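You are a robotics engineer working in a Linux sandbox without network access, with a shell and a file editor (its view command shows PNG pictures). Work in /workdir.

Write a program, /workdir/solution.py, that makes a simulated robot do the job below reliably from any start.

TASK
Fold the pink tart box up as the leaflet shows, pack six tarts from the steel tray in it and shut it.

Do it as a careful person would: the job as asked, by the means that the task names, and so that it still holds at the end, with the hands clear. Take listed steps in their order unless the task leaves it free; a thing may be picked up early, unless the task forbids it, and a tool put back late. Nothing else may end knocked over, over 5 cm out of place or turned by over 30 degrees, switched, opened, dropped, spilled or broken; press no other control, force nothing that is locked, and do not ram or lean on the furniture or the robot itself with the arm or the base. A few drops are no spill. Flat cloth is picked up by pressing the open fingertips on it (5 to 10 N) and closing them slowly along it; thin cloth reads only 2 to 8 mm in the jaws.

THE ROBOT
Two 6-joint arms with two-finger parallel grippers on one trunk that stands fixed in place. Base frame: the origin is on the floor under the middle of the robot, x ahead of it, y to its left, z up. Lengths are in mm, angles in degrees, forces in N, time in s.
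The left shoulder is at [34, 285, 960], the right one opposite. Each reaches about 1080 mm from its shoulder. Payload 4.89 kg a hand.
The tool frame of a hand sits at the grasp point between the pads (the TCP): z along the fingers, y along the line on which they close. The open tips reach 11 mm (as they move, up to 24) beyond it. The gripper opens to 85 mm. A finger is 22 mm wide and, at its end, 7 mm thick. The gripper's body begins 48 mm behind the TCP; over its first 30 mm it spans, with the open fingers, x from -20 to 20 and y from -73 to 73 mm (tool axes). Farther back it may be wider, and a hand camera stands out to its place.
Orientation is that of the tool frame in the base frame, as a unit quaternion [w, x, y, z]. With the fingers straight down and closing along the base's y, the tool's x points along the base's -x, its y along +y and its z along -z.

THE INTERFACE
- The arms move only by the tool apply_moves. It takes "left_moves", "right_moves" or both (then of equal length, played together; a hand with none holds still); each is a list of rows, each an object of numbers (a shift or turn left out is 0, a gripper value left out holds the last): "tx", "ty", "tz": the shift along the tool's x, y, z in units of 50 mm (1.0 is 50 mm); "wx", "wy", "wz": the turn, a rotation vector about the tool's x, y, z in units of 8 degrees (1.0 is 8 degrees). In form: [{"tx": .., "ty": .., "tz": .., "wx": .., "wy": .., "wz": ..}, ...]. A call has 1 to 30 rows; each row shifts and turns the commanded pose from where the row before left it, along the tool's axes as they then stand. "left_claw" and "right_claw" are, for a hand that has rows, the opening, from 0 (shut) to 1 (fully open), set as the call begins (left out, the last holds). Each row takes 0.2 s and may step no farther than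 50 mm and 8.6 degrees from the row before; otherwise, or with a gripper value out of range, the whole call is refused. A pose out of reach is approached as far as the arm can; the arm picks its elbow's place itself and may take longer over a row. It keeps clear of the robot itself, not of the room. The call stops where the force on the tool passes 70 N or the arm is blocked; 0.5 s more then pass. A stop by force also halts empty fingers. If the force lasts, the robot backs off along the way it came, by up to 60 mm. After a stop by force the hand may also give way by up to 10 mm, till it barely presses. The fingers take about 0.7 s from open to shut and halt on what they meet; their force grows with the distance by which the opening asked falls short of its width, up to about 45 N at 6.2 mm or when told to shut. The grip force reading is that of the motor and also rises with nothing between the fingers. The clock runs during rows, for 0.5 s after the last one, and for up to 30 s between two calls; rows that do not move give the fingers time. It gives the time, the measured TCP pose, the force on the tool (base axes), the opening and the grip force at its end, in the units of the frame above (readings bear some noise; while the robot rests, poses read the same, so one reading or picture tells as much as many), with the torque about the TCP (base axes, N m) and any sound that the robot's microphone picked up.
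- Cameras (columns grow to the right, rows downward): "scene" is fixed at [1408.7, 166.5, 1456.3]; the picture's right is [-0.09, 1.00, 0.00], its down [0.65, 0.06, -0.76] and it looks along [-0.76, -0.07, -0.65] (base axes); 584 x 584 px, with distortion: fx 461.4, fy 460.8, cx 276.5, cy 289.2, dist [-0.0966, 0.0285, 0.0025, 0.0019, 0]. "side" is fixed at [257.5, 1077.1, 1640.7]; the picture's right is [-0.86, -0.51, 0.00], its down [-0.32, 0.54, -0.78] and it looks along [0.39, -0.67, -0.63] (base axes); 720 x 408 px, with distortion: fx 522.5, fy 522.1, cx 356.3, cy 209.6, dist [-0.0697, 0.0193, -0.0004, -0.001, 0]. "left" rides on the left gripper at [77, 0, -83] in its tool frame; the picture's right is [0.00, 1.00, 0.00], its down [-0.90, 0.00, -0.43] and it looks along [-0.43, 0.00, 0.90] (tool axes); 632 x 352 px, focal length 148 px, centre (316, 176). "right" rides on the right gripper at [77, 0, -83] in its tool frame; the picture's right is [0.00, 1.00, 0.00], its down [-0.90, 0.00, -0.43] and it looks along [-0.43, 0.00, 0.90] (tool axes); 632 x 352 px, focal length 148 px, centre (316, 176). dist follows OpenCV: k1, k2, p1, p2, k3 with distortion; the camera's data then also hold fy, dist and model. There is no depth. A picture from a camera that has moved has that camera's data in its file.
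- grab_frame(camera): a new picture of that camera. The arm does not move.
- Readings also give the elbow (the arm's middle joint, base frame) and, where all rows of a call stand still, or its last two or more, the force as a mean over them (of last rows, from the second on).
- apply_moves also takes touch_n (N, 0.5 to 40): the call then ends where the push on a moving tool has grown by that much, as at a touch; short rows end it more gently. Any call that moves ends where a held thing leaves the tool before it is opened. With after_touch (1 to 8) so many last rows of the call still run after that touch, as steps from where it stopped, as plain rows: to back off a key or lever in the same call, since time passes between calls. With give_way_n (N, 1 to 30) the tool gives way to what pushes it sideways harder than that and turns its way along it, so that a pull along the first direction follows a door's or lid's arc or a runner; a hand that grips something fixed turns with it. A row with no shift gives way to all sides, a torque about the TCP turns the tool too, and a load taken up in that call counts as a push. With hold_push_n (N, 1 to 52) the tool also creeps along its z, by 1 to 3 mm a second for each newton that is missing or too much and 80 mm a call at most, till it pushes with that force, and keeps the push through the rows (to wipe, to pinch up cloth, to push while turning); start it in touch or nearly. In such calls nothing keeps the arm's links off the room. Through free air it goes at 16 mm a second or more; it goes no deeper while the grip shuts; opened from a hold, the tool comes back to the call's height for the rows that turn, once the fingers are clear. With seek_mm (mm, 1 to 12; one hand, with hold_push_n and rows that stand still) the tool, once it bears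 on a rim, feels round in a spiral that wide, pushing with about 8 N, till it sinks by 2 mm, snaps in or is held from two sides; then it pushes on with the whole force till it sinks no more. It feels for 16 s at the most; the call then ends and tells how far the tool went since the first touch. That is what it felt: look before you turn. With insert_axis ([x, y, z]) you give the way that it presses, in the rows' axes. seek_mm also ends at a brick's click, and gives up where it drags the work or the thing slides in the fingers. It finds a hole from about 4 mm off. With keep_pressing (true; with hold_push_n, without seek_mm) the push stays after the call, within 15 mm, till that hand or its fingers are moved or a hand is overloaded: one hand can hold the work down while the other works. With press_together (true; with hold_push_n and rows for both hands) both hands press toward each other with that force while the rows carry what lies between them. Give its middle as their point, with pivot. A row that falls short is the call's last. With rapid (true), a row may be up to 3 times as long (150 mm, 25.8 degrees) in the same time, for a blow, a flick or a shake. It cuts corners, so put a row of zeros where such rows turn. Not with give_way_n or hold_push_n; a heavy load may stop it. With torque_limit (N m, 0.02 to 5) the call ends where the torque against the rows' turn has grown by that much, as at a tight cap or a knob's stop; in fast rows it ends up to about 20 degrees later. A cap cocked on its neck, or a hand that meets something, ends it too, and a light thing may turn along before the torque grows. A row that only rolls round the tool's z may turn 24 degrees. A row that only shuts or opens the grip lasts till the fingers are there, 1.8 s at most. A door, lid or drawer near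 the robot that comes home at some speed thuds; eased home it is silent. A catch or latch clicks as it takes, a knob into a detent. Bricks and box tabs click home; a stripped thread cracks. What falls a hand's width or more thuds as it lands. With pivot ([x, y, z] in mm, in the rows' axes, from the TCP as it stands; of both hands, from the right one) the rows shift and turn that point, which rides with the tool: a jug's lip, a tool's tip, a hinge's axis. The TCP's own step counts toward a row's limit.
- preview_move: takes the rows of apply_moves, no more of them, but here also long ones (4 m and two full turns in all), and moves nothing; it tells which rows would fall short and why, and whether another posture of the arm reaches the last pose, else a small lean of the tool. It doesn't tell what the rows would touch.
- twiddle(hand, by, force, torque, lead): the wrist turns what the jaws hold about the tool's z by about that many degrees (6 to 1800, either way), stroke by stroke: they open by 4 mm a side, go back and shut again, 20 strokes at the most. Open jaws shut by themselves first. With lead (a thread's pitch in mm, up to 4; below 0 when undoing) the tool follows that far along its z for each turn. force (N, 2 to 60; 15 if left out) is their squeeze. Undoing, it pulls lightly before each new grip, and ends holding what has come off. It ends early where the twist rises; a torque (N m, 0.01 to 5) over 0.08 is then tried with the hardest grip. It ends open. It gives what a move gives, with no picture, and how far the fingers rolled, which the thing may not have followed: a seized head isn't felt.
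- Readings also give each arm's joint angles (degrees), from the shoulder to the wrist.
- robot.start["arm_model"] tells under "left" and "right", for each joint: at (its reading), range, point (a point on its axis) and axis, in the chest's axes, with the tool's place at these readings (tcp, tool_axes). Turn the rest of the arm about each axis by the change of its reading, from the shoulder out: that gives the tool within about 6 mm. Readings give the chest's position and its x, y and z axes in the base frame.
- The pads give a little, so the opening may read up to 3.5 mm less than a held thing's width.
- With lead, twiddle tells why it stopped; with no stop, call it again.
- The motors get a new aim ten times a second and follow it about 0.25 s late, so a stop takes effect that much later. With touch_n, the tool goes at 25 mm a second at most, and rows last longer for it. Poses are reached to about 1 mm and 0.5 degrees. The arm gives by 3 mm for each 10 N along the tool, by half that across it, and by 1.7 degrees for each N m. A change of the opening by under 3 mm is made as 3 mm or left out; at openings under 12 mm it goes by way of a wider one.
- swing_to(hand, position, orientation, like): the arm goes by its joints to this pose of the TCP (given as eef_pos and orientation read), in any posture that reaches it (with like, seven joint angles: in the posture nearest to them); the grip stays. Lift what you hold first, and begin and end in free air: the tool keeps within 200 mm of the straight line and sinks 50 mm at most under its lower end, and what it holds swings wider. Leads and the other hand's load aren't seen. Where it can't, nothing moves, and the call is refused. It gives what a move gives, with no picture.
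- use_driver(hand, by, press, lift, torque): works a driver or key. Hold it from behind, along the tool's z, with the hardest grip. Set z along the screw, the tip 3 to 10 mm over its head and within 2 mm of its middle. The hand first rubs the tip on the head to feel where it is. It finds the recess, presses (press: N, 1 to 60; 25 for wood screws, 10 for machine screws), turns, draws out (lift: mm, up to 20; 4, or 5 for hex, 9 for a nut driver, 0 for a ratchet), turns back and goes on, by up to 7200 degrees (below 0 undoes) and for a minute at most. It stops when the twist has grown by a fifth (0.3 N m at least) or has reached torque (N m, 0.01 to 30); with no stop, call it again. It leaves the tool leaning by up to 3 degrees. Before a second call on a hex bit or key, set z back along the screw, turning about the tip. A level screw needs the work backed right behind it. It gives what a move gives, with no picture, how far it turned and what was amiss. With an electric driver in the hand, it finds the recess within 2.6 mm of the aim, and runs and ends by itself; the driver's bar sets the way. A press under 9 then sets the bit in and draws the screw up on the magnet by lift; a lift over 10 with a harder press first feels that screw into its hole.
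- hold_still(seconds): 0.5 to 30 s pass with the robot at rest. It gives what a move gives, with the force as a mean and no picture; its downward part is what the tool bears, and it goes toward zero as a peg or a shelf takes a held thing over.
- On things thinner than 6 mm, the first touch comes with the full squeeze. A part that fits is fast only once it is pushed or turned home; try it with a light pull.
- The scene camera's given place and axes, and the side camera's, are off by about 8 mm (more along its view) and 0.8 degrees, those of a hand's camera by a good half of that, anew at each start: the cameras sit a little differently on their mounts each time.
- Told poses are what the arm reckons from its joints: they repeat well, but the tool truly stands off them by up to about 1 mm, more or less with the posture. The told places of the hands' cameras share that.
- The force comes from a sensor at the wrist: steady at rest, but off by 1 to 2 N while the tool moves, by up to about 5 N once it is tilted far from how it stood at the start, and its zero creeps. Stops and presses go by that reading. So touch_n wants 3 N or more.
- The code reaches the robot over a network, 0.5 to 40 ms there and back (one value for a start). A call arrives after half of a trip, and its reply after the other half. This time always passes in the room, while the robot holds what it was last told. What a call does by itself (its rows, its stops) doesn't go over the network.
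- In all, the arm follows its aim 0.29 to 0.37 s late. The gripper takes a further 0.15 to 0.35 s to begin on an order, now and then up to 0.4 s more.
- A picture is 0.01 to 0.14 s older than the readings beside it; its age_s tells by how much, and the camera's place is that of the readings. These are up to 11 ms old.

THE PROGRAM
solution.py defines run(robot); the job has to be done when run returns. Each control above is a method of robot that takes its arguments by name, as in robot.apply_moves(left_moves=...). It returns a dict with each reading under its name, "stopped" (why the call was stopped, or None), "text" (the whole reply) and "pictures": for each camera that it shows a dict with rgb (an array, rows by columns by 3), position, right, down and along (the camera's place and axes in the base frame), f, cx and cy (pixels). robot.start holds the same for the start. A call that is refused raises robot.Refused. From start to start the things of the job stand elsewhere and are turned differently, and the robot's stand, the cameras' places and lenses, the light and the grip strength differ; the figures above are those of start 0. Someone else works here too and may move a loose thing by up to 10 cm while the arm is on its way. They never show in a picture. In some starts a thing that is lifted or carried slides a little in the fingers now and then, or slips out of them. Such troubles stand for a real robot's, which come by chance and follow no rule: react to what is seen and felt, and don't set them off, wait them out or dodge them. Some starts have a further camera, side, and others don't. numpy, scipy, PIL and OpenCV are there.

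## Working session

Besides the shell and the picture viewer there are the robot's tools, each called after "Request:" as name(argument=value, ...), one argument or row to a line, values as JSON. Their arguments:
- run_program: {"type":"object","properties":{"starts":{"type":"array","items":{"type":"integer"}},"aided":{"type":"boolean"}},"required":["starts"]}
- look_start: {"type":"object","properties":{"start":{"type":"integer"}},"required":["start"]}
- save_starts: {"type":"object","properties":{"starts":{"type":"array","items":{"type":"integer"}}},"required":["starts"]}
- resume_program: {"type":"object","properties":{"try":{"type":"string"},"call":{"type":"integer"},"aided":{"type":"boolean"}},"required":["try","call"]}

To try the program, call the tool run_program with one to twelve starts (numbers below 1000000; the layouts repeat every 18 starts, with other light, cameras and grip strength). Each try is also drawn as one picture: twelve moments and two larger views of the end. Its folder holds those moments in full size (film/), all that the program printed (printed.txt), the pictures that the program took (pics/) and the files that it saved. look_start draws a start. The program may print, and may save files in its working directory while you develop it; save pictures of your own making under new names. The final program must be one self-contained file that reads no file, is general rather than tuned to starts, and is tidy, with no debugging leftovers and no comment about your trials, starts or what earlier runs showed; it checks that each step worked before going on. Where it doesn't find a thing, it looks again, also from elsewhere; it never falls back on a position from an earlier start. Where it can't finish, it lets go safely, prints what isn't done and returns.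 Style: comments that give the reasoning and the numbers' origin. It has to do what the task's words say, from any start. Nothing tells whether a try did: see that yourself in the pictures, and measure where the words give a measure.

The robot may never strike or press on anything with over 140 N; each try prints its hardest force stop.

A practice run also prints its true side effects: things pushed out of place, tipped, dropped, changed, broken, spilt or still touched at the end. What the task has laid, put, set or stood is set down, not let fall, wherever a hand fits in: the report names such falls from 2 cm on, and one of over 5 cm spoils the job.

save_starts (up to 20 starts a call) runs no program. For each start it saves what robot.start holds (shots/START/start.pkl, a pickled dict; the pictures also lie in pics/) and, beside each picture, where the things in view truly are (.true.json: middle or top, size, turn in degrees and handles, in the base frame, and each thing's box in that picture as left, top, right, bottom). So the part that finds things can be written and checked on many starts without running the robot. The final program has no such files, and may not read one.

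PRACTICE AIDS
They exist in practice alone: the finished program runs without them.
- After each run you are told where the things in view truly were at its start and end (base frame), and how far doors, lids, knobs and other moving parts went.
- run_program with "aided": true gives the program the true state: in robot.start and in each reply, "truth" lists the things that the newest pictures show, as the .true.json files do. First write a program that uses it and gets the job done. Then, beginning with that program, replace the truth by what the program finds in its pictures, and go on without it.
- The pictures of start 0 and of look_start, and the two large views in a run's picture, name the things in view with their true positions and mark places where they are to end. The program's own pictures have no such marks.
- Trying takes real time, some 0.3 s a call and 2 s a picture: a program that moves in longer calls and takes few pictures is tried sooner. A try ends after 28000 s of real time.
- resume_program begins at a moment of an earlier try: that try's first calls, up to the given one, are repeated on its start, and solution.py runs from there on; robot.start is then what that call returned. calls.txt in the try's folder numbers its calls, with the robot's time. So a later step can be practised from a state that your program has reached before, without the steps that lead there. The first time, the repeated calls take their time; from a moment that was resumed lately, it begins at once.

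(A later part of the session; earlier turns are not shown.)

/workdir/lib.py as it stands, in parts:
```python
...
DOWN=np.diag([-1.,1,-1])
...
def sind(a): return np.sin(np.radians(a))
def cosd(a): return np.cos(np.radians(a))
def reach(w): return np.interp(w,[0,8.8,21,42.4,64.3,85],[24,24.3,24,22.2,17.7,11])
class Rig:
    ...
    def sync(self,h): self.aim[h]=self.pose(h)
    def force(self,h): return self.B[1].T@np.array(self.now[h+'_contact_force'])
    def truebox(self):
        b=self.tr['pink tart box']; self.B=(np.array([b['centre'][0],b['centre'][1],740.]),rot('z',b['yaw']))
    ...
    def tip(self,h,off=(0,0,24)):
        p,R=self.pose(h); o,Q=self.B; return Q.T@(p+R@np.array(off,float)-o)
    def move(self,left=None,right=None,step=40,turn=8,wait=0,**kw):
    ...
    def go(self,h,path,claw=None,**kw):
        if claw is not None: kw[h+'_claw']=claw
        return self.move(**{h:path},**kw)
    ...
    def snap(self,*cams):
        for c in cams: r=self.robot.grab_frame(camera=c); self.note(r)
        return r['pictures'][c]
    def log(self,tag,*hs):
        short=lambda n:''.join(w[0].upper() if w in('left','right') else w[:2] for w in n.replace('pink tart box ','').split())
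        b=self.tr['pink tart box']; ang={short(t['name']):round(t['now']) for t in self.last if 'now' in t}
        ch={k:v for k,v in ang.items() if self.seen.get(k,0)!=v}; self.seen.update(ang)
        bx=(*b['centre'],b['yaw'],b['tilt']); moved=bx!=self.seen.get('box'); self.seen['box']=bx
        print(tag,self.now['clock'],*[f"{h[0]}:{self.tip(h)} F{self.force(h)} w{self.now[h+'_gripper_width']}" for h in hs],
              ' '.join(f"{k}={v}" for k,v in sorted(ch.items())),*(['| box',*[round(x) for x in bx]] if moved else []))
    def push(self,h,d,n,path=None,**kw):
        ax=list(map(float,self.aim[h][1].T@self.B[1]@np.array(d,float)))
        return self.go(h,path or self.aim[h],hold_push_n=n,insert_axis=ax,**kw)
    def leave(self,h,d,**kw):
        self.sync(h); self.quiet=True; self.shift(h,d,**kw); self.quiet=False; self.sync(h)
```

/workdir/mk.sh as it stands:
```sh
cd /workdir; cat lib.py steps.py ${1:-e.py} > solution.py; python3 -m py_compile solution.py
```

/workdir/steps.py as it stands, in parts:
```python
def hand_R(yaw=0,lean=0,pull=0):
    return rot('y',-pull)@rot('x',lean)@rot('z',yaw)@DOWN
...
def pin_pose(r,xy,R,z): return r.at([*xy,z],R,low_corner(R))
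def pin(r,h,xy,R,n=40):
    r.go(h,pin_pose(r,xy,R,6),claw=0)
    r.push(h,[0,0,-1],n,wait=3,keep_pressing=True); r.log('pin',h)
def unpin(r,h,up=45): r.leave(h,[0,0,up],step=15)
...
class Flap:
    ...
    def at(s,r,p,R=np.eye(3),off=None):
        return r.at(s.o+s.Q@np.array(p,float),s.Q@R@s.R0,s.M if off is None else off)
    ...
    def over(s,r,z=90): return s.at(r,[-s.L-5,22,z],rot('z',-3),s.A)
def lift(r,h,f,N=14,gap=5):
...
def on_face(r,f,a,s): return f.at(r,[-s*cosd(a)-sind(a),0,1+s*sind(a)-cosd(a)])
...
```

View /workdir/runs/027_start5/film.png

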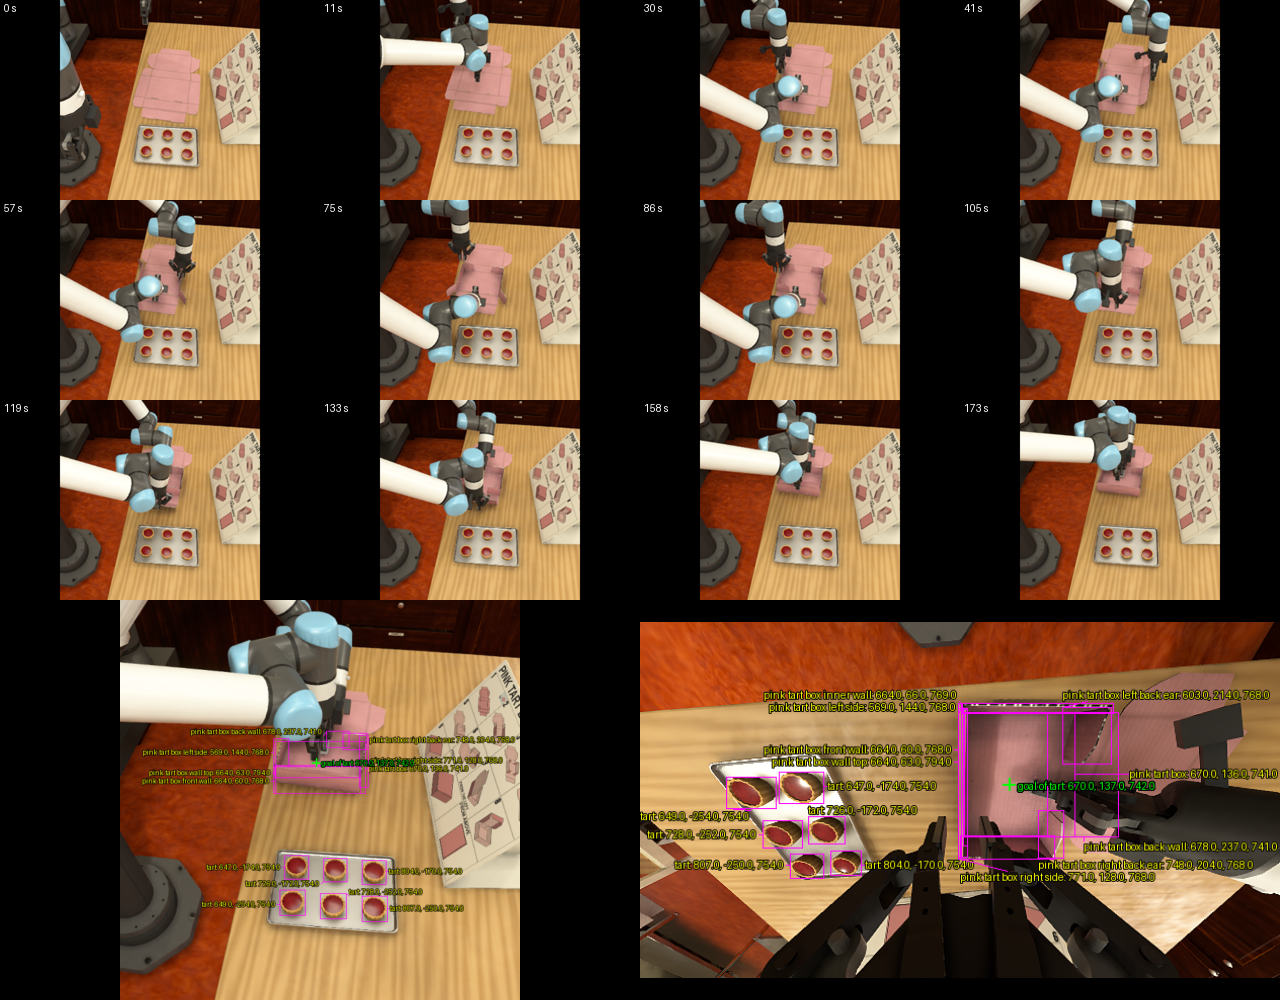

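```bash
cd /workdir; cat >> steps.py <<'EOF'
def fold_over(r,h,f,s=37,z=1):
    r.go(h,[f.at(r,[-28,0,28]),f.at(r,[-17,0,33])]+[on_face(r,f,a,s) for a in (90,110,130,145,160)]+[f.at(r,[s,0,7]),f.at(r,[s,0,z])],step=12,wait=2); r.log('peak',h)
    r.go(h,[on_face(r,f,a,s) for a in (160,140,115,90)]+[f.at(r,[-10,0,50]),f.at(r,[-10,0,100])],step=22); r.sync(h); r.log('free',h)
EOF
cat > e.py <<'EOF'
def run(robot):
    r=Rig(robot); r.truebox(); r.log('st','left','right')
    unpin(r,'left',80)
    near=Flap((-97,225),0,45.5); far=Flap((97,225),180,45.5,True); flap=Flap((0,270.7),-90,45.3)
    Rp=hand_R(0,45); R=hand_R(0)
    r.go('left',near.over(r,110),claw=30/85)
    r.go('right',[pin_pose(r,(0,-20),Rp,110),pin_pose(r,(0,147),Rp,70)],claw=0)
    pin(r,'right',(0,147),Rp); r.truebox()
    lift(r,'left',near); fold_over(r,'left',near); r.truebox()
    r.go('left',[r.at([-100,260,120],R),r.at([100,260,120],R),far.over(r,110)])
    lift(r,'left',far); fold_over(r,'left',far); r.truebox()
    r.go('left',flap.over(r,100))
    lift(r,'left',flap); fold_over(r,'left',flap); r.truebox()
    r.snap('side','left')
EOF
sh mk.sh
```

```text
(no output)
```

Request:
resume_program(
  try="027_start5",
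  call=94,
  aided=true,
)

```text
start 5: the program ran to its end; ended at 234 s after 30 calls; force stops 0; side effects: tart box lid is still touched; picture: runs/028_start5/film.png
truly, at the start (base frame, mm): pink tart box middle [710.0, 94.0, 741.0], turned -4.0 degrees; tart middle [726.0, -172.0, 754.0], turned -43.0 degrees; pink tart box inside top [710.0, 96.0, 742.0], turned -4.0 degrees; tart middle [807.0, -250.0, 754.0], turned 26.0 degrees; tart middle [649.0, -254.0, 754.0], turned -66.0 degrees; tart middle [804.0, -170.0, 754.0], turned 3.0 degrees; tart middle [647.0, -174.0, 754.0], turned -89.0 degrees; tart middle [728.0, -252.0, 754.0], turned -20.0 degrees; pink tart box left back ear middle [590.0, 204.0, 741.0], turned to 0.0 degrees (shut 90.0, open 0.0); pink tart box left side middle [583.0, 103.0, 741.0], turned to 0.0 degrees (shut 90.0, open 0.0); pink tart box back wall middle [717.0, 196.0, 741.0], turned to -0.0 degrees (shut 90.0, open 0.0); pink tart box left lid wing middle [607.0, 305.0, 741.0], turned to 0.0 degrees (shut 90.0, open 0.0); pink tart box lid middle [724.0, 293.0, 741.0], turned to 0.0 degrees (shut 90.0, open 0.0); pink tart box left front ear middle [576.0, 1.0, 741.0], turned to -0.0 degrees (shut 90.0, open 0.0); pink tart box front wall middle [703.0, -8.0, 741.0], turned to -0.0 degrees (shut 90.0, open 0.0); pink tart box lid flap middle [730.0, 386.0, 741.0], turned to 0.0 degrees (shut 90.0, open 0.0)
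truly, at the end (base frame, mm): pink tart box middle [670.0, 136.0, 741.0], turned -5.0 degrees; tart middle [726.0, -172.0, 754.0], turned -43.0 degrees; pink tart box inside top [670.0, 137.0, 743.0], turned -5.0 degrees; tart middle [807.0, -250.0, 754.0], turned 26.0 degrees; tart middle [649.0, -254.0, 754.0], turned -66.0 degrees; tart middle [804.0, -170.0, 754.0], turned 3.0 degrees; tart middle [647.0, -174.0, 754.0], turned -89.0 degrees; tart middle [728.0, -252.0, 754.0], turned -20.0 degrees; pink tart box back wall middle [679.0, 238.0, 741.0], turned to -0.1 degrees (shut 90.0, open 0.0); pink tart box lid middle [687.0, 335.0, 741.0], turned to 0.1 degrees (shut 90.0, open 0.0); pink tart box left back ear middle [604.0, 214.0, 768.0], turned to 89.7 degrees (shut 90.0, open 0.0); pink tart box right back ear middle [749.0, 204.0, 768.0], turned to 87.7 degrees (shut 90.0, open 0.0); pink tart box lid flap middle [692.0, 405.0, 763.0], turned to 91.4 degrees (shut 90.0, open 0.0); pink tart box left lid wing middle [590.0, 346.0, 761.0], turned to 91.0 degrees (shut 90.0, open 0.0); pink tart box right lid wing middle [783.0, 330.0, 761.0], turned to 91.4 degrees (shut 90.0, open 0.0); pink tart box left side middle [569.0, 144.0, 768.0], turned to 89.4 degrees (shut 90.0, open 0.0)
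truly, parts that move: pink tart box left back ear turns from 90 (shut) to 0 (open) degrees: 0 at the start, 0 to 89.7 on the way, 89.7 at the end; pink tart box left side turns from 90 (shut) to 0 (open) degrees: 0 at the start, 0 to 89.4 on the way, 89.4 at the end; pink tart box back wall turns from 90 (shut) to 0 (open) degrees: -0 at the start, -0.1 to -0 on the way, -0.1 at the end; pink tart box left lid wing turns from 90 (shut) to 0 (open) degrees: 0 at the start, 0 to 172 on the way, 91 at the end; pink tart box lid turns from 90 (shut) to 0 (open) degrees: 0 at the start, 0 to 0.1 on the way, 0.1 at the end; pink tart box left front ear turns from 90 (shut) to 0 (open) degrees: -0 at the start, -0 to 89.9 on the way, 89.6 at the end; pink tart box front wall turns from 90 (shut) to 0 (open) degrees: -0 at the start, -0 to 90.4 on the way, 89.5 at the end; pink tart box lid flap turns from 90 (shut) to 0 (open) degrees: 0 at the start, 0 to 172 on the way, 91.4 at the end
st 173.2 l:[-0.8 34.9  5.6] F[-2.9 -1.7 37.9] w0.0 r:[ -0.1 -73.5 110.2] F[0.2 0.2 0.1] w30.4 Lbaea=90 Lsi=89 Rbaea=88 Rsi=89 frwa=90 inwa=96 wato=83 | box 670 136 741 -4 0
pin 183.5 r:[  0.3 153.9   5.9] F[-5.8 -4.3 31.8] w0.0  | box 669 136 741 -4 0
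~~ 185.7 heard: click, click
push 189.0 l:[-150.9  226.5   -0.6] F[-12.1   2.6   3.9] w30.4  | box 669 136 741 -5 0
lifted 193.0 l:[-140.6  225.6   25.1] F[-9.7  0.8  2.4] w30.1 Lliwi=38 | box 670 136 741 -5 0
peak 196.7 l:[-70.7 224.7   5.7] F[-5.3 -0.4 13. ] w30.1 Lliwi=172
free 199.0 l:[-118.7  225.4   99.5] F[ 0.2 -0.5 -0.9] w30.1 Lliwi=91
push 206.1 l:[153.4 224.2   0.9] F[11.1 -0.3 -0.3] w30.1 Rliwi=2
lifted 210.2 l:[142.2 225.7  26.4] F[6.2 0.1 0.7] w30.1 Rliwi=40
peak 213.8 l:[ 71.3 223.8   6.2] F[-0.5 -0.7 14.4] w30.4 Rliwi=172
free 216.1 l:[118.6 224.2  98.2] F[ 0.3 -0.4 -0.8] w30.1 Rliwi=91
push 223.8 l:[ -0.1 327.   -0.4] F[ 0.4 14.2 -0.6] w30.1 
lifted 227.9 l:[ -1.1 316.8  26.1] F[0.  7.9 2.6] w30.1 lifl=40
peak 231.5 l:[  0.3 244.    6.4] F[-2.3  3.7 15.5] w30.4 lifl=172
free 234.0 l:[ -0.1 291.7  98.5] F[ 0.2 -0.3 -0.8] w30.1 lifl=91
```

```bash
cd /workdir; cat geo.py; python3 -c "
import json,glob
for i in range(18):
    f=glob.glob(f'shots/{i}/pics/*scene.true.json')[0]
    d=json.load(open(f)); 
    L=d if isinstance(d,list) else d.get('things',d)
    if i==0: print([t for t in L if t['name']=='tart'][0]); print([t for t in L if t['name']=='pink tart box'][0]); print(set(t['name'] for t in L))
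    print(i,[tuple(t['size']) for t in L if t['name']=='tart'][:3],[t['size'] for t in L if t['name']=='pink tart box'])
"; cat lay.py; python3 lay.py
```

```text
import numpy as np, cv2, pickle, json, glob
def project(cam,P):
    P=np.asarray(P,float); d=P-np.asarray(cam['position'])
    z=d@np.asarray(cam['along']); x=d@np.asarray(cam['right'])/z; y=d@np.asarray(cam['down'])/z
    if 'dist' in cam:
        k1,k2,p1,p2,k3=cam['dist']; r2=x*x+y*y; g=1+k1*r2+k2*r2*r2+k3*r2**3
        x,y=x*g+2*p1*x*y+p2*(r2+2*x*x), y*g+p1*(r2+2*y*y)+2*p2*x*y
    return np.stack([cam['cx']+cam['f']*x, cam['cy']+cam.get('fy',cam['f'])*y],-1)
def ortho(cam,o,ex,ey,xs,ys):
    X,Y=np.meshgrid(xs,ys); P=np.asarray(o)+X[...,None]*np.asarray(ex)+Y[...,None]*np.asarray(ey)
    uv=project(cam,P).astype(np.float32)
    return cv2.remap(cam['rgb'],uv[...,0],uv[...,1],cv2.INTER_CUBIC)
def truth(i):
    th={'tart':[]}
    for f in glob.glob(f'shots/{i}/pics/*.true.json'):
        for t in json.load(open(f))['things']:
            if t['name']=='tart':
                if t['centre'] not in [u['centre'] for u in th['tart']]: th['tart'].append(t)
            else: th[t['name']]=t
    return th
def start(i): return pickle.load(open(f'shots/{i}/start.pkl','rb'))
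def ray(cam,uv):
    uv=np.asarray(uv,float).reshape(-1,1,2)
    K=np.array([[cam['f'],0,cam['cx']],[0,cam.get('fy',cam['f']),cam['cy']],[0,0,1]])
    xy=cv2.undistortPoints(uv,K,np.asarray(cam.get('dist',np.zeros(5)),float)).reshape(-1,2)
    return xy[:,:1]*np.asarray(cam['right'])+xy[:,1:]*np.asarray(cam['down'])+np.asarray(cam['along'])
def onplane(cam,uv,z):
    d=ray(cam,uv); p=np.asarray(cam['position']); return p+d*((z-p[2])/d[:,2:])
{'name': 'tart', 'centre': [800.0, -111.0, 754.0], 'size': [48.0, 48.0, 20.0], 'yaw': 104.0, 'tilt': 0, 'foot_top_z': [744.0, 764.0], 'box': [163, 338, 187, 360]}
{'name': 'pink tart box', 'centre': [727.0, 247.0, 741.0], 'size': [202.0, 151.0, 2.0], 'yaw': -20.0, 'tilt': 0, 'foot_top_z': [740.0, 742.0], 'box': [295, 301, 391, 386]}
{'pink tart box left front ear', 'pink tart box wall top', 'pink tart box inner wall', 'pink tart box right front ear', 'tart', 'pink tart box inside', 'pink tart box left side', 'pink tart box back wall', 'pink tart box left back ear', 'pink tart box front wall', 'pink tart box'}
0 [(48.0, 48.0, 20.0), (48.0, 48.0, 20.0), (48.0, 48.0, 20.0)] [[202.0, 151.0, 2.0]]
1 [(48.0, 48.0, 20.0), (48.0, 48.0, 20.0), (48.0, 48.0, 20.0)] [[202.0, 151.0, 2.0]]
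2 [(48.0, 48.0, 20.0), (48.0, 48.0, 20.0), (48.0, 48.0, 20.0)] [[202.0, 151.0, 2.0]]
3 [(48.0, 48.0, 20.0), (48.0, 48.0, 20.0), (48.0, 48.0, 20.0)] [[202.0, 151.0, 2.0]]
4 [(48.0, 48.0, 20.0), (48.0, 48.0, 20.0), (48.0, 48.0, 20.0)] [[202.0, 151.0, 2.0]]
5 [(48.0, 48.0, 20.0), (48.0, 48.0, 20.0), (48.0, 48.0, 20.0)] [[202.0, 151.0, 2.0]]
6 [(48.0, 48.0, 20.0), (48.0, 48.0, 20.0), (48.0, 48.0, 20.0)] [[202.0, 151.0, 2.0]]
7 [(48.0, 48.0, 20.0), (48.0, 48.0, 20.0), (48.0, 48.0, 20.0)] [[202.0, 151.0, 2.0]]
8 [(48.0, 48.0, 20.0), (48.0, 48.0, 20.0), (48.0, 48.0, 20.0)] [[202.0, 151.0, 2.0]]
9 [(48.0, 48.0, 20.0), (48.0, 48.0, 20.0), (48.0, 48.0, 20.0)] [[202.0, 151.0, 2.0]]
10 [(48.0, 48.0, 20.0), (48.0, 48.0, 20.0), (48.0, 48.0, 20.0)] [[202.0, 151.0, 2.0]]
11 [(48.0, 48.0, 20.0), (48.0, 48.0, 20.0), (48.0, 48.0, 20.0)] [[202.0, 151.0, 2.0]]
12 [(48.0, 48.0, 20.0), (48.0, 48.0, 20.0), (48.0, 48.0, 20.0)] [[202.0, 151.0, 2.0]]
13 [(48.0, 48.0, 20.0), (48.0, 48.0, 20.0), (48.0, 48.0, 20.0)] [[202.0, 151.0, 2.0]]
14 [(48.0, 48.0, 20.0), (48.0, 48.0, 20.0), (48.0, 48.0, 20.0)] [[202.0, 151.0, 2.0]]
15 [(48.0, 48.0, 20.0), (48.0, 48.0, 20.0), (48.0, 48.0, 20.0)] [[202.0, 151.0, 2.0]]
16 [(48.0, 48.0, 20.0), (48.0, 48.0, 20.0), (48.0, 48.0, 20.0)] [[202.0, 151.0, 2.0]]
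17 [(48.0, 48.0, 20.0), (48.0, 48.0, 20.0), (48.0, 48.0, 20.0)] [[202.0, 151.0, 2.0]]
import geo,numpy as np
for i in range(18):
    T=geo.truth(i)
    b=T['pink tart box']; c=np.array(b['centre'][:2]); y=np.radians(b['yaw']); Q=np.array([[np.cos(y),-np.sin(y)],[np.sin(y),np.cos(y)]])
    W=lambda p:c+Q@p
    dr=lambda p:int(np.linalg.norm(W(p)-[60,-420])); dl=lambda p:int(np.linalg.norm(W(p)-[60,420]))
    tarts=np.array([t['centre'][:2] for t in T['tart']])
    loc=(tarts-c)@Q
    print(i,c,b['yaw'],'R: ctr',dr([0,0]),'front',dr([0,-190]),'farfrontear',dr([148,-116]),'| L: ctr',dl([0,0]),'far',dl([170,0]),'farfrontear',dl([148,-116]),'front',dl([0,-190]),'| tart R',[int(np.linalg.norm(t-[60,-420])) for t in tarts],'ymax',loc[:,1].max().round(),[k for k in T if 'pink' not in k])
0 [727. 247.] -20.0 R: ctr 943 front 775 farfrontear 919 | L: ctr 689 far 858 farfrontear 835 front 697 | tart R [801, 726, 654, 691, 761, 736] ymax -311.0 ['tart']
1 [757. 132.] 3.0 R: ctr 889 front 794 farfrontear 959 | L: ctr 754 far 910 farfrontear 938 front 853 | tart R [658, 765, 835, 730, 697, 803] ymax -258.0 ['tart']
2 [714. 112.] 18.0 R: ctr 843 front 794 farfrontear 953 | L: ctr 722 far 854 farfrontear 910 front 864 | tart R [742, 570, 647, 725, 667, 592] ymax -310.0 ['tart', 'steel tray']
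3 [785.  90.] 6.0 R: ctr 886 front 811 farfrontear 974 | L: ctr 796 far 947 farfrontear 983 front 907 | tart R [660, 730, 775, 626, 700, 802] ymax -269.0 ['tart']
4 [811. 294.] -21.0 R: ctr 1036 front 868 farfrontear 1011 | L: ctr 761 far 928 farfrontear 894 front 747 | tart R [813, 785, 741, 709, 779, 848] ymax -266.0 ['tart', 'steel tray']
5 [710.  94.] -4.0 R: ctr 828 front 714 farfrontear 879 | L: ctr 727 far 886 farfrontear 909 front 819 | tart R [710, 766, 611, 784, 636, 688] ymax -257.0 ['tart']
6 [777.  85.] 22.0 R: ctr 876 front 854 farfrontear 1005 | L: ctr 791 far 915 farfrontear 977 front 939 | tart R [704, 780, 700, 784, 859, 862] ymax -279.0 ['tart', 'steel tray']
7 [774.  88.] 8.0 R: ctr 876 front 806 farfrontear 969 | L: ctr 787 far 934 farfrontear 974 front 904 | tart R [724, 796, 902, 832, 765, 868] ymax -271.0 ['tart']
8 [727.  31.] 17.0 R: ctr 805 front 771 farfrontear 925 | L: ctr 772 far 896 farfrontear 958 front 920 | tart R [550, 618, 597, 727, 689, 660] ymax -204.0 ['tart', 'steel tray']
9 [780. 136.] -10.0 R: ctr 909 front 779 farfrontear 942 | L: ctr 773 far 941 farfrontear 945 front 833 | tart R [741, 745, 665, 746, 662, 666] ymax -275.0 ['tart', 'steel tray']
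10 [770. 184.] 7.0 R: ctr 932 front 842 farfrontear 1007 | L: ctr 748 far 904 farfrontear 932 front 847 | tart R [838, 776, 664, 792, 727, 717] ymax -321.0 ['tart', 'steel tray']
11 [670. 113.] 32.0 R: ctr 810 front 802 farfrontear 947 | L: ctr 682 far 784 farfrontear 861 front 851 | tart R [711, 592, 600, 665, 649, 536] ymax -276.0 ['tart']
12 [774. 215.] 15.0 R: ctr 955 front 886 farfrontear 1049 | L: ctr 742 far 892 farfrontear 929 front 856 | tart R [697, 855, 777, 855, 776, 698] ymax -332.0 ['tart']
13 [659. 216.] -12.0 R: ctr 873 front 718 farfrontear 871 | L: ctr 632 far 801 farfrontear 799 front 681 | tart R [758, 629, 650, 720, 693, 582] ymax -369.0 ['tart', 'steel tray']
14 [812.  78.] -6.0 R: ctr 901 front 794 farfrontear 960 | L: ctr 826 far 988 farfrontear 1005 front 904 | tart R [894, 833, 910, 885, 805, 816] ymax -271.0 ['tart']
15 [820. 205.] 19.0 R: ctr 983 front 934 farfrontear 1093 | L: ctr 789 far 934 farfrontear 977 front 911 | tart R [980, 948, 803, 841, 875, 910] ymax -280.0 ['tart']
16 [777.  62.] -6.0 R: ctr 863 front 756 farfrontear 921 | L: ctr 801 far 962 farfrontear 982 front 886 | tart R [735, 793, 701, 714, 781, 811] ymax -275.0 ['tart']
17 [735. 244.] 11.0 R: ctr 946 front 856 farfrontear 1021 | L: ctr 697 far 854 farfrontear 882 front 798 | tart R [707, 774, 666, 597, 642, 737] ymax -295.0 ['tart', 'steel tray']
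```

```bash
cd /workdir; tail -3 runs/028_start5/calls.txt; cat > e.py <<'EOF'
def run(robot):
    r=Rig(robot); r.truebox(); r.log('st','left','right')
    f=Flap((0,270.7),-90,45.3); h='left'; s=37
    r.go(h,[f.at(r,[-20,0,60]),f.at(r,[-17,0,33])]+[on_face(r,f,a,s) for a in (90,110,130,145,160)]+[f.at(r,[s,0,7]),f.at(r,[s,0,1])],step=12,wait=2); r.log('peak',h)
    r.now=robot.hold_still(seconds=15); r.snap('left'); r.log('held',h)
    r.go(h,[on_face(r,f,a,s) for a in (160,140,115,90)]+[f.at(r,[-10,0,50]),f.at(r,[-10,0,60])],step=22); r.sync(h); r.log('free',h)
    r.go(h,[f.at(r,[-17,0,33])]+[on_face(r,f,a,s) for a in (90,110,130,145,160)]+[f.at(r,[s,0,9]),f.at(r,[12,0,9])],step=12,wait=2); r.log('peak',h)
    r.push(h,[0,0,-1],35,wait=5); r.log('iron',h)
    r.leave(h,[0,0,8])
    r.go(h,[f.at(r,[0,0,35]),f.at(r,[-15,0,50]),f.at(r,[-15,0,120])],step=22); r.sync(h); r.log('free',h)
    unpin(r,'right',100); h='right'
    r.go(h,r.at([0,-200,150],hand_R(0)),claw=62/85); r.snap(h)
    tarts=[t for t in r.last if t['name']=='tart']; print([t['centre'] for t in tarts])
    c=np.array(min(tarts,key=lambda t:t['centre'][0]-t['centre'][1])['centre'])
    T=lambda z:(np.array([c[0],c[1],z+21.]),DOWN)
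    r.go(h,[T(800)]); r.snap(h)
    r.go(h,[T(747)],step=15)
    for w in (53,50,47,44):
        r.go(h,[T(747)]*4,claw=w/85); print(w,r.now['right_gripper_width'],r.now['right_gripper_force'],r.force(h))
        if r.now['right_gripper_force']>3: break
    r.go(h,T(790),step=10,wait=3); print(r.now['right_gripper_width'],r.now['right_gripper_force'],r.force(h)); r.snap(h); print([t['centre'] for t in r.last if t['name']=='tart'])
    print(robot.hold_still(seconds=2)['text'])
    r.go(h,T(747.5),step=10); r.go(h,[T(747.5)]*3+[T(850)],claw=62/85);  print(robot.hold_still(seconds=2)['text'])
EOF
sh mk.sh
```

```text
122 234.0 s apply_moves
123 234.0 s grab_frame
124 234.0 s grab_frame
```

Request:
resume_program(
  try="028_start5",
  call=124,
  aided=true,
)

```text
start 5: the program ran to its end; ended at 289 s after 24 calls; force stops 0; side effects: none; picture: runs/029_start5/film.png
truly, at the start (base frame, mm): pink tart box middle [710.0, 94.0, 741.0], turned -4.0 degrees; tart middle [726.0, -172.0, 754.0], turned -43.0 degrees; pink tart box inside top [710.0, 96.0, 742.0], turned -4.0 degrees; tart middle [807.0, -250.0, 754.0], turned 26.0 degrees; tart middle [649.0, -254.0, 754.0], turned -66.0 degrees; tart middle [804.0, -170.0, 754.0], turned 3.0 degrees; tart middle [647.0, -174.0, 754.0], turned -89.0 degrees; tart middle [728.0, -252.0, 754.0], turned -20.0 degrees; pink tart box left back ear middle [590.0, 204.0, 741.0], turned to 0.0 degrees (shut 90.0, open 0.0); pink tart box left side middle [583.0, 103.0, 741.0], turned to 0.0 degrees (shut 90.0, open 0.0); pink tart box back wall middle [717.0, 196.0, 741.0], turned to -0.0 degrees (shut 90.0, open 0.0); pink tart box left lid wing middle [607.0, 305.0, 741.0], turned to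 0.0 degrees (shut 90.0, open 0.0); pink tart box lid middle [724.0, 293.0, 741.0], turned to 0.0 degrees (shut 90.0, open 0.0); pink tart box left front ear middle [576.0, 1.0, 741.0], turned to -0.0 degrees (shut 90.0, open 0.0); pink tart box front wall middle [703.0, -8.0, 741.0], turned to -0.0 degrees (shut 90.0, open 0.0); pink tart box lid flap middle [730.0, 386.0, 741.0], turned to 0.0 degrees (shut 90.0, open 0.0)
truly, at the end (base frame, mm): pink tart box middle [670.0, 136.0, 741.0], turned -5.0 degrees; tart middle [646.0, -173.0, 754.0], turned -88.0 degrees; pink tart box inside top [670.0, 137.0, 743.0], turned -5.0 degrees; tart middle [807.0, -250.0, 754.0], turned 26.0 degrees; tart middle [649.0, -254.0, 754.0], turned -66.0 degrees; tart middle [804.0, -170.0, 754.0], turned 3.0 degrees; tart middle [728.0, -252.0, 754.0], turned -20.0 degrees; tart middle [726.0, -172.0, 754.0], turned -43.0 degrees; pink tart box lid flap middle [692.0, 400.0, 763.0], turned to 103.7 degrees (shut 90.0, open 0.0); pink tart box lid middle [686.0, 334.0, 741.0], turned to 0.0 degrees (shut 90.0, open 0.0); pink tart box right lid wing middle [783.0, 330.0, 761.0], turned to 91.4 degrees (shut 90.0, open 0.0); pink tart box left lid wing middle [590.0, 346.0, 761.0], turned to 91.0 degrees (shut 90.0, open 0.0); steel tray middle [727.0, -212.0, 746.0], turned -89.0 degrees; pink tart box back wall middle [678.0, 237.0, 741.0], turned to -0.0 degrees (shut 90.0, open 0.0); pink tart box right back ear middle [749.0, 203.0, 768.0], turned to 87.7 degrees (shut 90.0, open 0.0); pink tart box left back ear middle [603.0, 214.0, 768.0], turned to 89.7 degrees (shut 90.0, open 0.0)
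truly, parts that move: pink tart box left back ear turns from 90 (shut) to 0 (open) degrees: 0 at the start, 0 to 89.7 on the way, 89.7 at the end; pink tart box left side turns from 90 (shut) to 0 (open) degrees: 0 at the start, 0 to 89.4 on the way, 89.4 at the end; pink tart box back wall turns from 90 (shut) to 0 (open) degrees: -0 at the start, -0.1 to -0 on the way, -0 at the end; pink tart box left lid wing turns from 90 (shut) to 0 (open) degrees: 0 at the start, 0 to 172 on the way, 91 at the end; pink tart box lid turns from 90 (shut) to 0 (open) degrees: 0 at the start, 0 to 0.1 on the way, 0 at the end; pink tart box left front ear turns from 90 (shut) to 0 (open) degrees: -0 at the start, -0 to 89.6 on the way, 89.6 at the end; pink tart box front wall turns from 90 (shut) to 0 (open) degrees: -0 at the start, -0 to 89.5 on the way, 89.5 at the end; pink tart box lid flap turns from 90 (shut) to 0 (open) degrees: 0 at the start, 0 to 172 on the way, 103.7 at the end
2.5 14. ] w30.4 lifl=172
held 254.0 l:[  0.4 244.7   6.4] F[-2.5  2.5 13.7] w30.4 
free 255.8 l:[  0.2 291.5  59.9] F[-0.1 -0.9 -0.4] w30.1 lifl=104
peak 259.9 l:[ -0.1 269.9   9. ] F[-0.  -1.1  2.4] w30.1 lifl=148
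iron 261.8 l:[  0.9 268.7   2.5] F[-4.3 -4.4 33.9] w31.6 lifl=172
!! STOP 263.8 stopped in row 3 (left hand): the held thing left the tool; the commanded pose is now the measured one
free 263.8 l:[ -0.6 293.   38.1] F[-0.3 -0.9 -0.2] w30.1 lifl=104
[[726.0, -172.0, 754.0], [807.0, -250.0, 754.0], [649.0, -254.0, 754.0], [804.0, -170.0, 754.0], [647.0, -174.0, 754.0], [728.0, -252.0, 754.0]]
53 53.6 0.1 [0.1 0.6 0.6]
50 50.8 0.1 [-0.1  0.7  0.9]
47 47.7 0.0 [0.  0.6 0.6]
44 42.5 2.7 [-0.1  0.4  2.1]
42.5 1.9 [ 0.4  0.4 -0.5]
[[647.0, -173.0, 797.0], [807.0, -250.0, 754.0], [649.0, -254.0, 754.0], [804.0, -170.0, 754.0], [728.0, -252.0, 754.0], [726.0, -172.0, 754.0]]
clock: 282.2
left_eef_pos: [695.6, 428.4, 801.5]
left_orientation: [-0.002, 0.737, 0.675, 0.001]
left_contact_force: [-0.2, -0.3, -0.2]
left_mean force: [-0.12, -0.43, -0.09]
left_ft_torque: [0.04, -0.02, 0.0]
left_gripper_width: 30.1
left_gripper_force: 0.2
left_joint angles: [-12.8, 33.9, 0.0, 99.5, 133.4, 90.3, -107.8]
left_elbow: [291.8, 466.0, 1313.0]
right_eef_pos: [645.2, -173.5, 810.7]
right_orientation: [-0.002, 0.0, 1.0, 0.002]
right_contact_force: [0.2, 0.4, -0.5]
right_mean force: [0.36, 0.49, -0.37]
right_ft_torque: [-0.05, 0.01, -0.03]
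right_gripper_width: 42.5
right_gripper_force: 2.9
right_joint angles: [10.6, 32.9, 0.0, 99.3, 132.1, 89.8, 10.6]
right_elbow: [286.0, -371.0, 1317.1]
chest position: [-0.1, -0.2, 959.9]
chest axes: [[1.0, 0.0, 0.0], [0.0, 1.0, 0.0], [0.0, 0.0, 1.0]]
clock: 288.8
left_eef_pos: [695.6, 428.4, 801.5]
left_orientation: [-0.002, 0.737, 0.675, 0.001]
left_contact_force: [0.0, -0.6, -0.1]
left_mean force: [-0.14, -0.56, -0.04]
left_ft_torque: [0.08, 0.0, 0.01]
left_gripper_width: 30.1
left_gripper_force: 0.1
left_joint angles: [-12.8, 33.9, 0.0, 99.5, 133.4, 90.3, -107.8]
left_elbow: [292.1, 466.0, 1313.0]
right_eef_pos: [645.1, -173.3, 870.8]
right_orientation: [-0.002, 0.0, 1.0, 0.002]
right_contact_force: [0.0, 0.4, 0.0]
right_mean force: [0.04, 0.28, -0.07]
right_ft_torque: [-0.07, 0.0, -0.02]
right_gripper_width: 61.7
right_gripper_force: 0.0
right_joint angles: [10.6, 27.9, 0.0, 96.8, 124.5, 89.8, 10.6]
right_elbow: [254.1, -376.9, 1336.0]
chest position: [-0.1, -0.2, 959.9]
chest axes: [[1.0, 0.0, 0.0], [0.0, 1.0, 0.0], [0.0, 0.0, 1.0]]
```

```bash
cd /workdir
tail -2 runs/029_start5/calls.txt; cat > e.py <<'EOF'
def run(robot):
    r=Rig(robot); h='right'
    for yaw in (90,45):
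        R=hand_R(yaw); w=50
        P=lambda x,d:r.at([x,-120,740-d],R,(0,0,reach(w)))
        r.go(h,P(470,-80),claw=w/85)
        x=520
        for d in (8,25,30,35,40,45,50,56):
            r.go(h,P(x-25,d),step=30)
            r.go(h,P(x+45,d),step=5,touch_n=4)
            p=r.tip(h,(0,0,reach(w))); x=p[0]; print(yaw,d,p-[0,0,740],r.force(h),r.now['right_gripper_width'],r.now['stopped'])
            r.go(h,P(x-25,d),step=30)
        r.go(h,P(x-25,-80))
EOF
sh mk.sh
```

```text
147 286.3 s apply_moves
148 288.8 s hold_still
```

Request:
resume_program(
  try="029_start5",
  call=148,
  aided=true,
)

```text
start 5: the program ran to its end; ended at 355 s after 52 calls; force stops 0; side effects: none; picture: runs/030_start5/film.png
truly, at the start (base frame, mm): pink tart box middle [710.0, 94.0, 741.0], turned -4.0 degrees; tart middle [726.0, -172.0, 754.0], turned -43.0 degrees; pink tart box inside top [710.0, 96.0, 742.0], turned -4.0 degrees; tart middle [807.0, -250.0, 754.0], turned 26.0 degrees; tart middle [649.0, -254.0, 754.0], turned -66.0 degrees; tart middle [804.0, -170.0, 754.0], turned 3.0 degrees; tart middle [647.0, -174.0, 754.0], turned -89.0 degrees; tart middle [728.0, -252.0, 754.0], turned -20.0 degrees; pink tart box left back ear middle [590.0, 204.0, 741.0], turned to 0.0 degrees (shut 90.0, open 0.0); pink tart box left side middle [583.0, 103.0, 741.0], turned to 0.0 degrees (shut 90.0, open 0.0); pink tart box back wall middle [717.0, 196.0, 741.0], turned to -0.0 degrees (shut 90.0, open 0.0); pink tart box left lid wing middle [607.0, 305.0, 741.0], turned to 0.0 degrees (shut 90.0, open 0.0); pink tart box lid middle [724.0, 293.0, 741.0], turned to 0.0 degrees (shut 90.0, open 0.0); pink tart box left front ear middle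 [576.0, 1.0, 741.0], turned to -0.0 degrees (shut 90.0, open 0.0); pink tart box front wall middle [703.0, -8.0, 741.0], turned to -0.0 degrees (shut 90.0, open 0.0); pink tart box lid flap middle [730.0, 386.0, 741.0], turned to 0.0 degrees (shut 90.0, open 0.0)
truly, at the end (base frame, mm): pink tart box middle [670.0, 136.0, 741.0], turned -5.0 degrees; tart middle [646.0, -173.0, 754.0], turned -88.0 degrees; pink tart box inside top [670.0, 137.0, 743.0], turned -5.0 degrees; tart middle [807.0, -250.0, 754.0], turned 26.0 degrees; tart middle [649.0, -254.0, 754.0], turned -66.0 degrees; tart middle [804.0, -170.0, 754.0], turned 3.0 degrees; tart middle [728.0, -252.0, 754.0], turned -20.0 degrees; tart middle [726.0, -172.0, 754.0], turned -43.0 degrees; pink tart box lid flap middle [692.0, 400.0, 763.0], turned to 103.7 degrees (shut 90.0, open 0.0); pink tart box lid middle [686.0, 334.0, 741.0], turned to 0.0 degrees (shut 90.0, open 0.0); pink tart box right lid wing middle [783.0, 330.0, 761.0], turned to 91.4 degrees (shut 90.0, open 0.0); pink tart box left lid wing middle [590.0, 346.0, 761.0], turned to 91.0 degrees (shut 90.0, open 0.0); pink tart box back wall middle [678.0, 237.0, 741.0], turned to -0.0 degrees (shut 90.0, open 0.0); pink tart box right back ear middle [749.0, 203.0, 768.0], turned to 87.7 degrees (shut 90.0, open 0.0); pink tart box left back ear middle [603.0, 214.0, 768.0], turned to 89.7 degrees (shut 90.0, open 0.0); pink tart box wall top middle [664.0, 63.0, 794.0], turned to 83.7 degrees (shut 90.0, open 0.0)
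truly, parts that move: pink tart box left back ear turns from 90 (shut) to 0 (open) degrees: 0 at the start, 0 to 89.7 on the way, 89.7 at the end; pink tart box left side turns from 90 (shut) to 0 (open) degrees: 0 at the start, 0 to 89.4 on the way, 89.4 at the end; pink tart box back wall turns from 90 (shut) to 0 (open) degrees: -0 at the start, -0.1 to -0 on the way, -0 at the end; pink tart box left lid wing turns from 90 (shut) to 0 (open) degrees: 0 at the start, 0 to 91 on the way, 91 at the end; pink tart box lid turns from 90 (shut) to 0 (open) degrees: 0 at the start, 0 to 0.1 on the way, 0 at the end; pink tart box left front ear turns from 90 (shut) to 0 (open) degrees: -0 at the start, -0 to -0 on the way, -0 at the end; pink tart box front wall turns from 90 (shut) to 0 (open) degrees: -0 at the start, -0 to 89.5 on the way, 89.5 at the end; pink tart box lid flap turns from 90 (shut) to 0 (open) degrees: 0 at the start, 0 to 172 on the way, 103.7 at the end
49.9 stopped in row 7 (right hand): the force on the tool changed by as much as was asked; the commanded pose now lies on the row's line, as far along as the tool got
90 45 [ 481.  -119.9  -44.9] [0.1 0.6 0.2] 49.6 stopped in row 5 (right hand): the force on the tool changed by as much as was asked; the commanded pose now lies on the row's line, as far along as the tool got
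90 50 [ 478.8 -120.2  -50.5] [-1.2  0.3  0.2] 49.6 stopped in row 7 (right hand): the force on the tool changed by as much as was asked; the commanded pose now lies on the row's line, as far along as the tool got
90 56 [ 476.7 -119.8  -55.5] [-0.4  0.7 -0.2] 49.6 stopped in row 7 (right hand): the force on the tool changed by as much as was asked; the commanded pose now lies on the row's line, as far along as the tool got
45 8 [ 503.7 -119.8   -8.3] [-1.2  0.9  0.7] 49.6 stopped in row 4 (right hand): the force on the tool changed by as much as was asked; the commanded pose now lies on the row's line, as far along as the tool got
45 25 [ 503.2 -120.1  -25.2] [-1.7  1.1  0.2] 49.6 stopped in row 7 (right hand): the force on the tool changed by as much as was asked; the commanded pose now lies on the row's line, as far along as the tool got
45 30 [ 502.9 -120.2  -30. ] [-0.7  1.1  0.3] 49.6 stopped in row 7 (right hand): the force on the tool changed by as much as was asked; the commanded pose now lies on the row's line, as far along as the tool got
45 35 [ 502.5 -119.7  -35. ] [-0.8  0.8 -0.1] 49.6 stopped in row 7 (right hand): the force on the tool changed by as much as was asked; the commanded pose now lies on the row's line, as far along as the tool got
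45 40 [ 500.7 -120.   -39.3] [0.2 0.9 0.6] 49.6 stopped in row 7 (right hand): the force on the tool changed by as much as was asked; the commanded pose now lies on the row's line, as far along as the tool got
45 45 [ 489.2 -120.   -45.1] [0.4 0.2 0.1] 49.6 stopped in row 5 (right hand): the force on the tool changed by as much as was asked; the commanded pose now lies on the row's line, as far along as the tool got
45 50 [ 486.3 -120.   -49.7] [-0.4  0.2  0. ] 49.6 stopped in row 7 (right hand): the force on the tool changed by as much as was asked; the commanded pose now lies on the row's line, as far along as the tool got
45 56 [ 486.4 -120.3  -56.5] [-1.3  0.6  0.4] 49.6 stopped in row 7 (right hand): the force on the tool changed by as much as was asked; the commanded pose now lies on the row's line, as far along as the tool got
```

```bash
cd /workdir; cut -c1-70 runs/030_start5/printed.txt
```

```text
90 8 [ 497.7 -119.7   -8.7] [-0.9  1.1  0.2] 49.6 stopped in row 3 (ri
90 25 [ 496.9 -120.3  -25.4] [-1.7  0.7 -0.4] 49.6 stopped in row 7 (r
90 30 [ 496.5 -119.8  -30.4] [-1.5  0.6  0.1] 49.6 stopped in row 7 (r
90 35 [ 496.1 -119.9  -34.6] [-2.2  0.7 -0.1] 49.6 stopped in row 7 (r
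90 40 [ 492.8 -120.3  -39.6] [0.6 0.  1.7] 49.9 stopped in row 7 (righ
90 45 [ 481.  -119.9  -44.9] [0.1 0.6 0.2] 49.6 stopped in row 5 (righ
90 50 [ 478.8 -120.2  -50.5] [-1.2  0.3  0.2] 49.6 stopped in row 7 (r
90 56 [ 476.7 -119.8  -55.5] [-0.4  0.7 -0.2] 49.6 stopped in row 7 (r
45 8 [ 503.7 -119.8   -8.3] [-1.2  0.9  0.7] 49.6 stopped in row 4 (ri
45 25 [ 503.2 -120.1  -25.2] [-1.7  1.1  0.2] 49.6 stopped in row 7 (r
45 30 [ 502.9 -120.2  -30. ] [-0.7  1.1  0.3] 49.6 stopped in row 7 (r
45 35 [ 502.5 -119.7  -35. ] [-0.8  0.8 -0.1] 49.6 stopped in row 7 (r
45 40 [ 500.7 -120.   -39.3] [0.2 0.9 0.6] 49.6 stopped in row 7 (righ
45 45 [ 489.2 -120.   -45.1] [0.4 0.2 0.1] 49.6 stopped in row 5 (righ
45 50 [ 486.3 -120.   -49.7] [-0.4  0.2  0. ] 49.6 stopped in row 7 (r
45 56 [ 486.4 -120.3  -56.5] [-1.3  0.6  0.4] 49.6 stopped in row 7 (r
```

```bash
cd /workdir
cat >> steps.py <<'EOF'
def lid_pt(t1,t2,s,n):
    ph=t1+t2
    return np.array([75.6+52.4*cosd(t1)+s*cosd(ph)-n*sind(ph),1+52.4*sind(t1)+s*sind(ph)+n*cosd(ph)])
def raise_lid(r):
    C=lambda z:r.at([55,-72.8,z],hand_R(0))
    W=lambda t1,t2=0,n=20:r.at([-97,*lid_pt(t1,t2,66,n)],hand_R(90,-40+t1+t2))
    r.move(right=C(90),left=r.at([-97,250,100],hand_R(90,-40)),left_claw=24/85,right_claw=26/85)
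    r.move(right=[C(55),C(25)],left=[r.at([-97,222,54],hand_R(90,-40)),W(0)],step=12)
    r.move(right=[C(25)]*4,left=[W(0)]*4,left_claw=0,right_claw=0); r.log('grip','left','right')
    for t in (30,60,80,90):
        r.go('left',[W(a) for a in range(t-20 if t<90 else 85,t+1,5) ],step=15); r.log(f'up{t}','left','right')
    r.now=r.robot.hold_still(seconds=10)
    r.go('left',[W(a) for a in range(85,54,-5)],step=15); r.log('back','left','right')
    r.go('left',[W(55)]*3+[W(55,0,40),W(55,0,90)],claw=24/85,step=15); r.log('free','left','right')
    r.go('right',[C(25)]*3+[C(100)],claw=26/85)
    r.go('left',[r.at([-150,250,260],hand_R(90,0)),r.at([-100,330,260],hand_R(0,0))]); r.snap('side'); r.log('free')
def pack(r):
    h='right'
    r.go(h,r.at([0,-250,150],hand_R(0)),claw=62/85); r.snap(h)
    tarts=[np.array(t['centre']) for t in r.last if t['name']=='tart']
    for c,(x,y) in zip(tarts,[(56,29),(0,29),(-56,29),(56,-26),(0,-26),(-56,-26)]):
        R=hand_R(45 if x*y<=0 else -45); off=(0,0,22)
        T=lambda z:(np.array([c[0],c[1],z+22.]),r.B[1]@R)
        S=lambda z:r.at([x,y,z],R,off)
        r.go(h,[T(815)],claw=62/85); r.go(h,[T(770),T(750)],step=20)
        r.go(h,[T(750)]*4,claw=43/85); r.log('got',h); print(r.now['right_gripper_force'])
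        r.go(h,[T(770),T(812),S(72),S(30)],step=30); r.go(h,S(8.5),step=8); r.log('down',h)
        r.go(h,[S(8.5)]*3+[S(35),S(80)],claw=52/85,step=25); r.log('up',h); r.truebox()
    r.snap(h); print([(r.B[1].T@(np.array(t['centre'])-r.B[0])).round() for t in r.last if t['name']=='tart'])
EOF
cat > e.py <<'EOF'
def run(robot):
    r=Rig(robot); r.snap('side'); r.truebox(); r.log('st','left','right')
    r.leave('left',[0,0,80])
    r.go('left',r.at([-50,300,160],hand_R(0)))
    raise_lid(r); r.truebox()
    pack(r)
EOF
sh mk.sh
```

```text
(no output)
```

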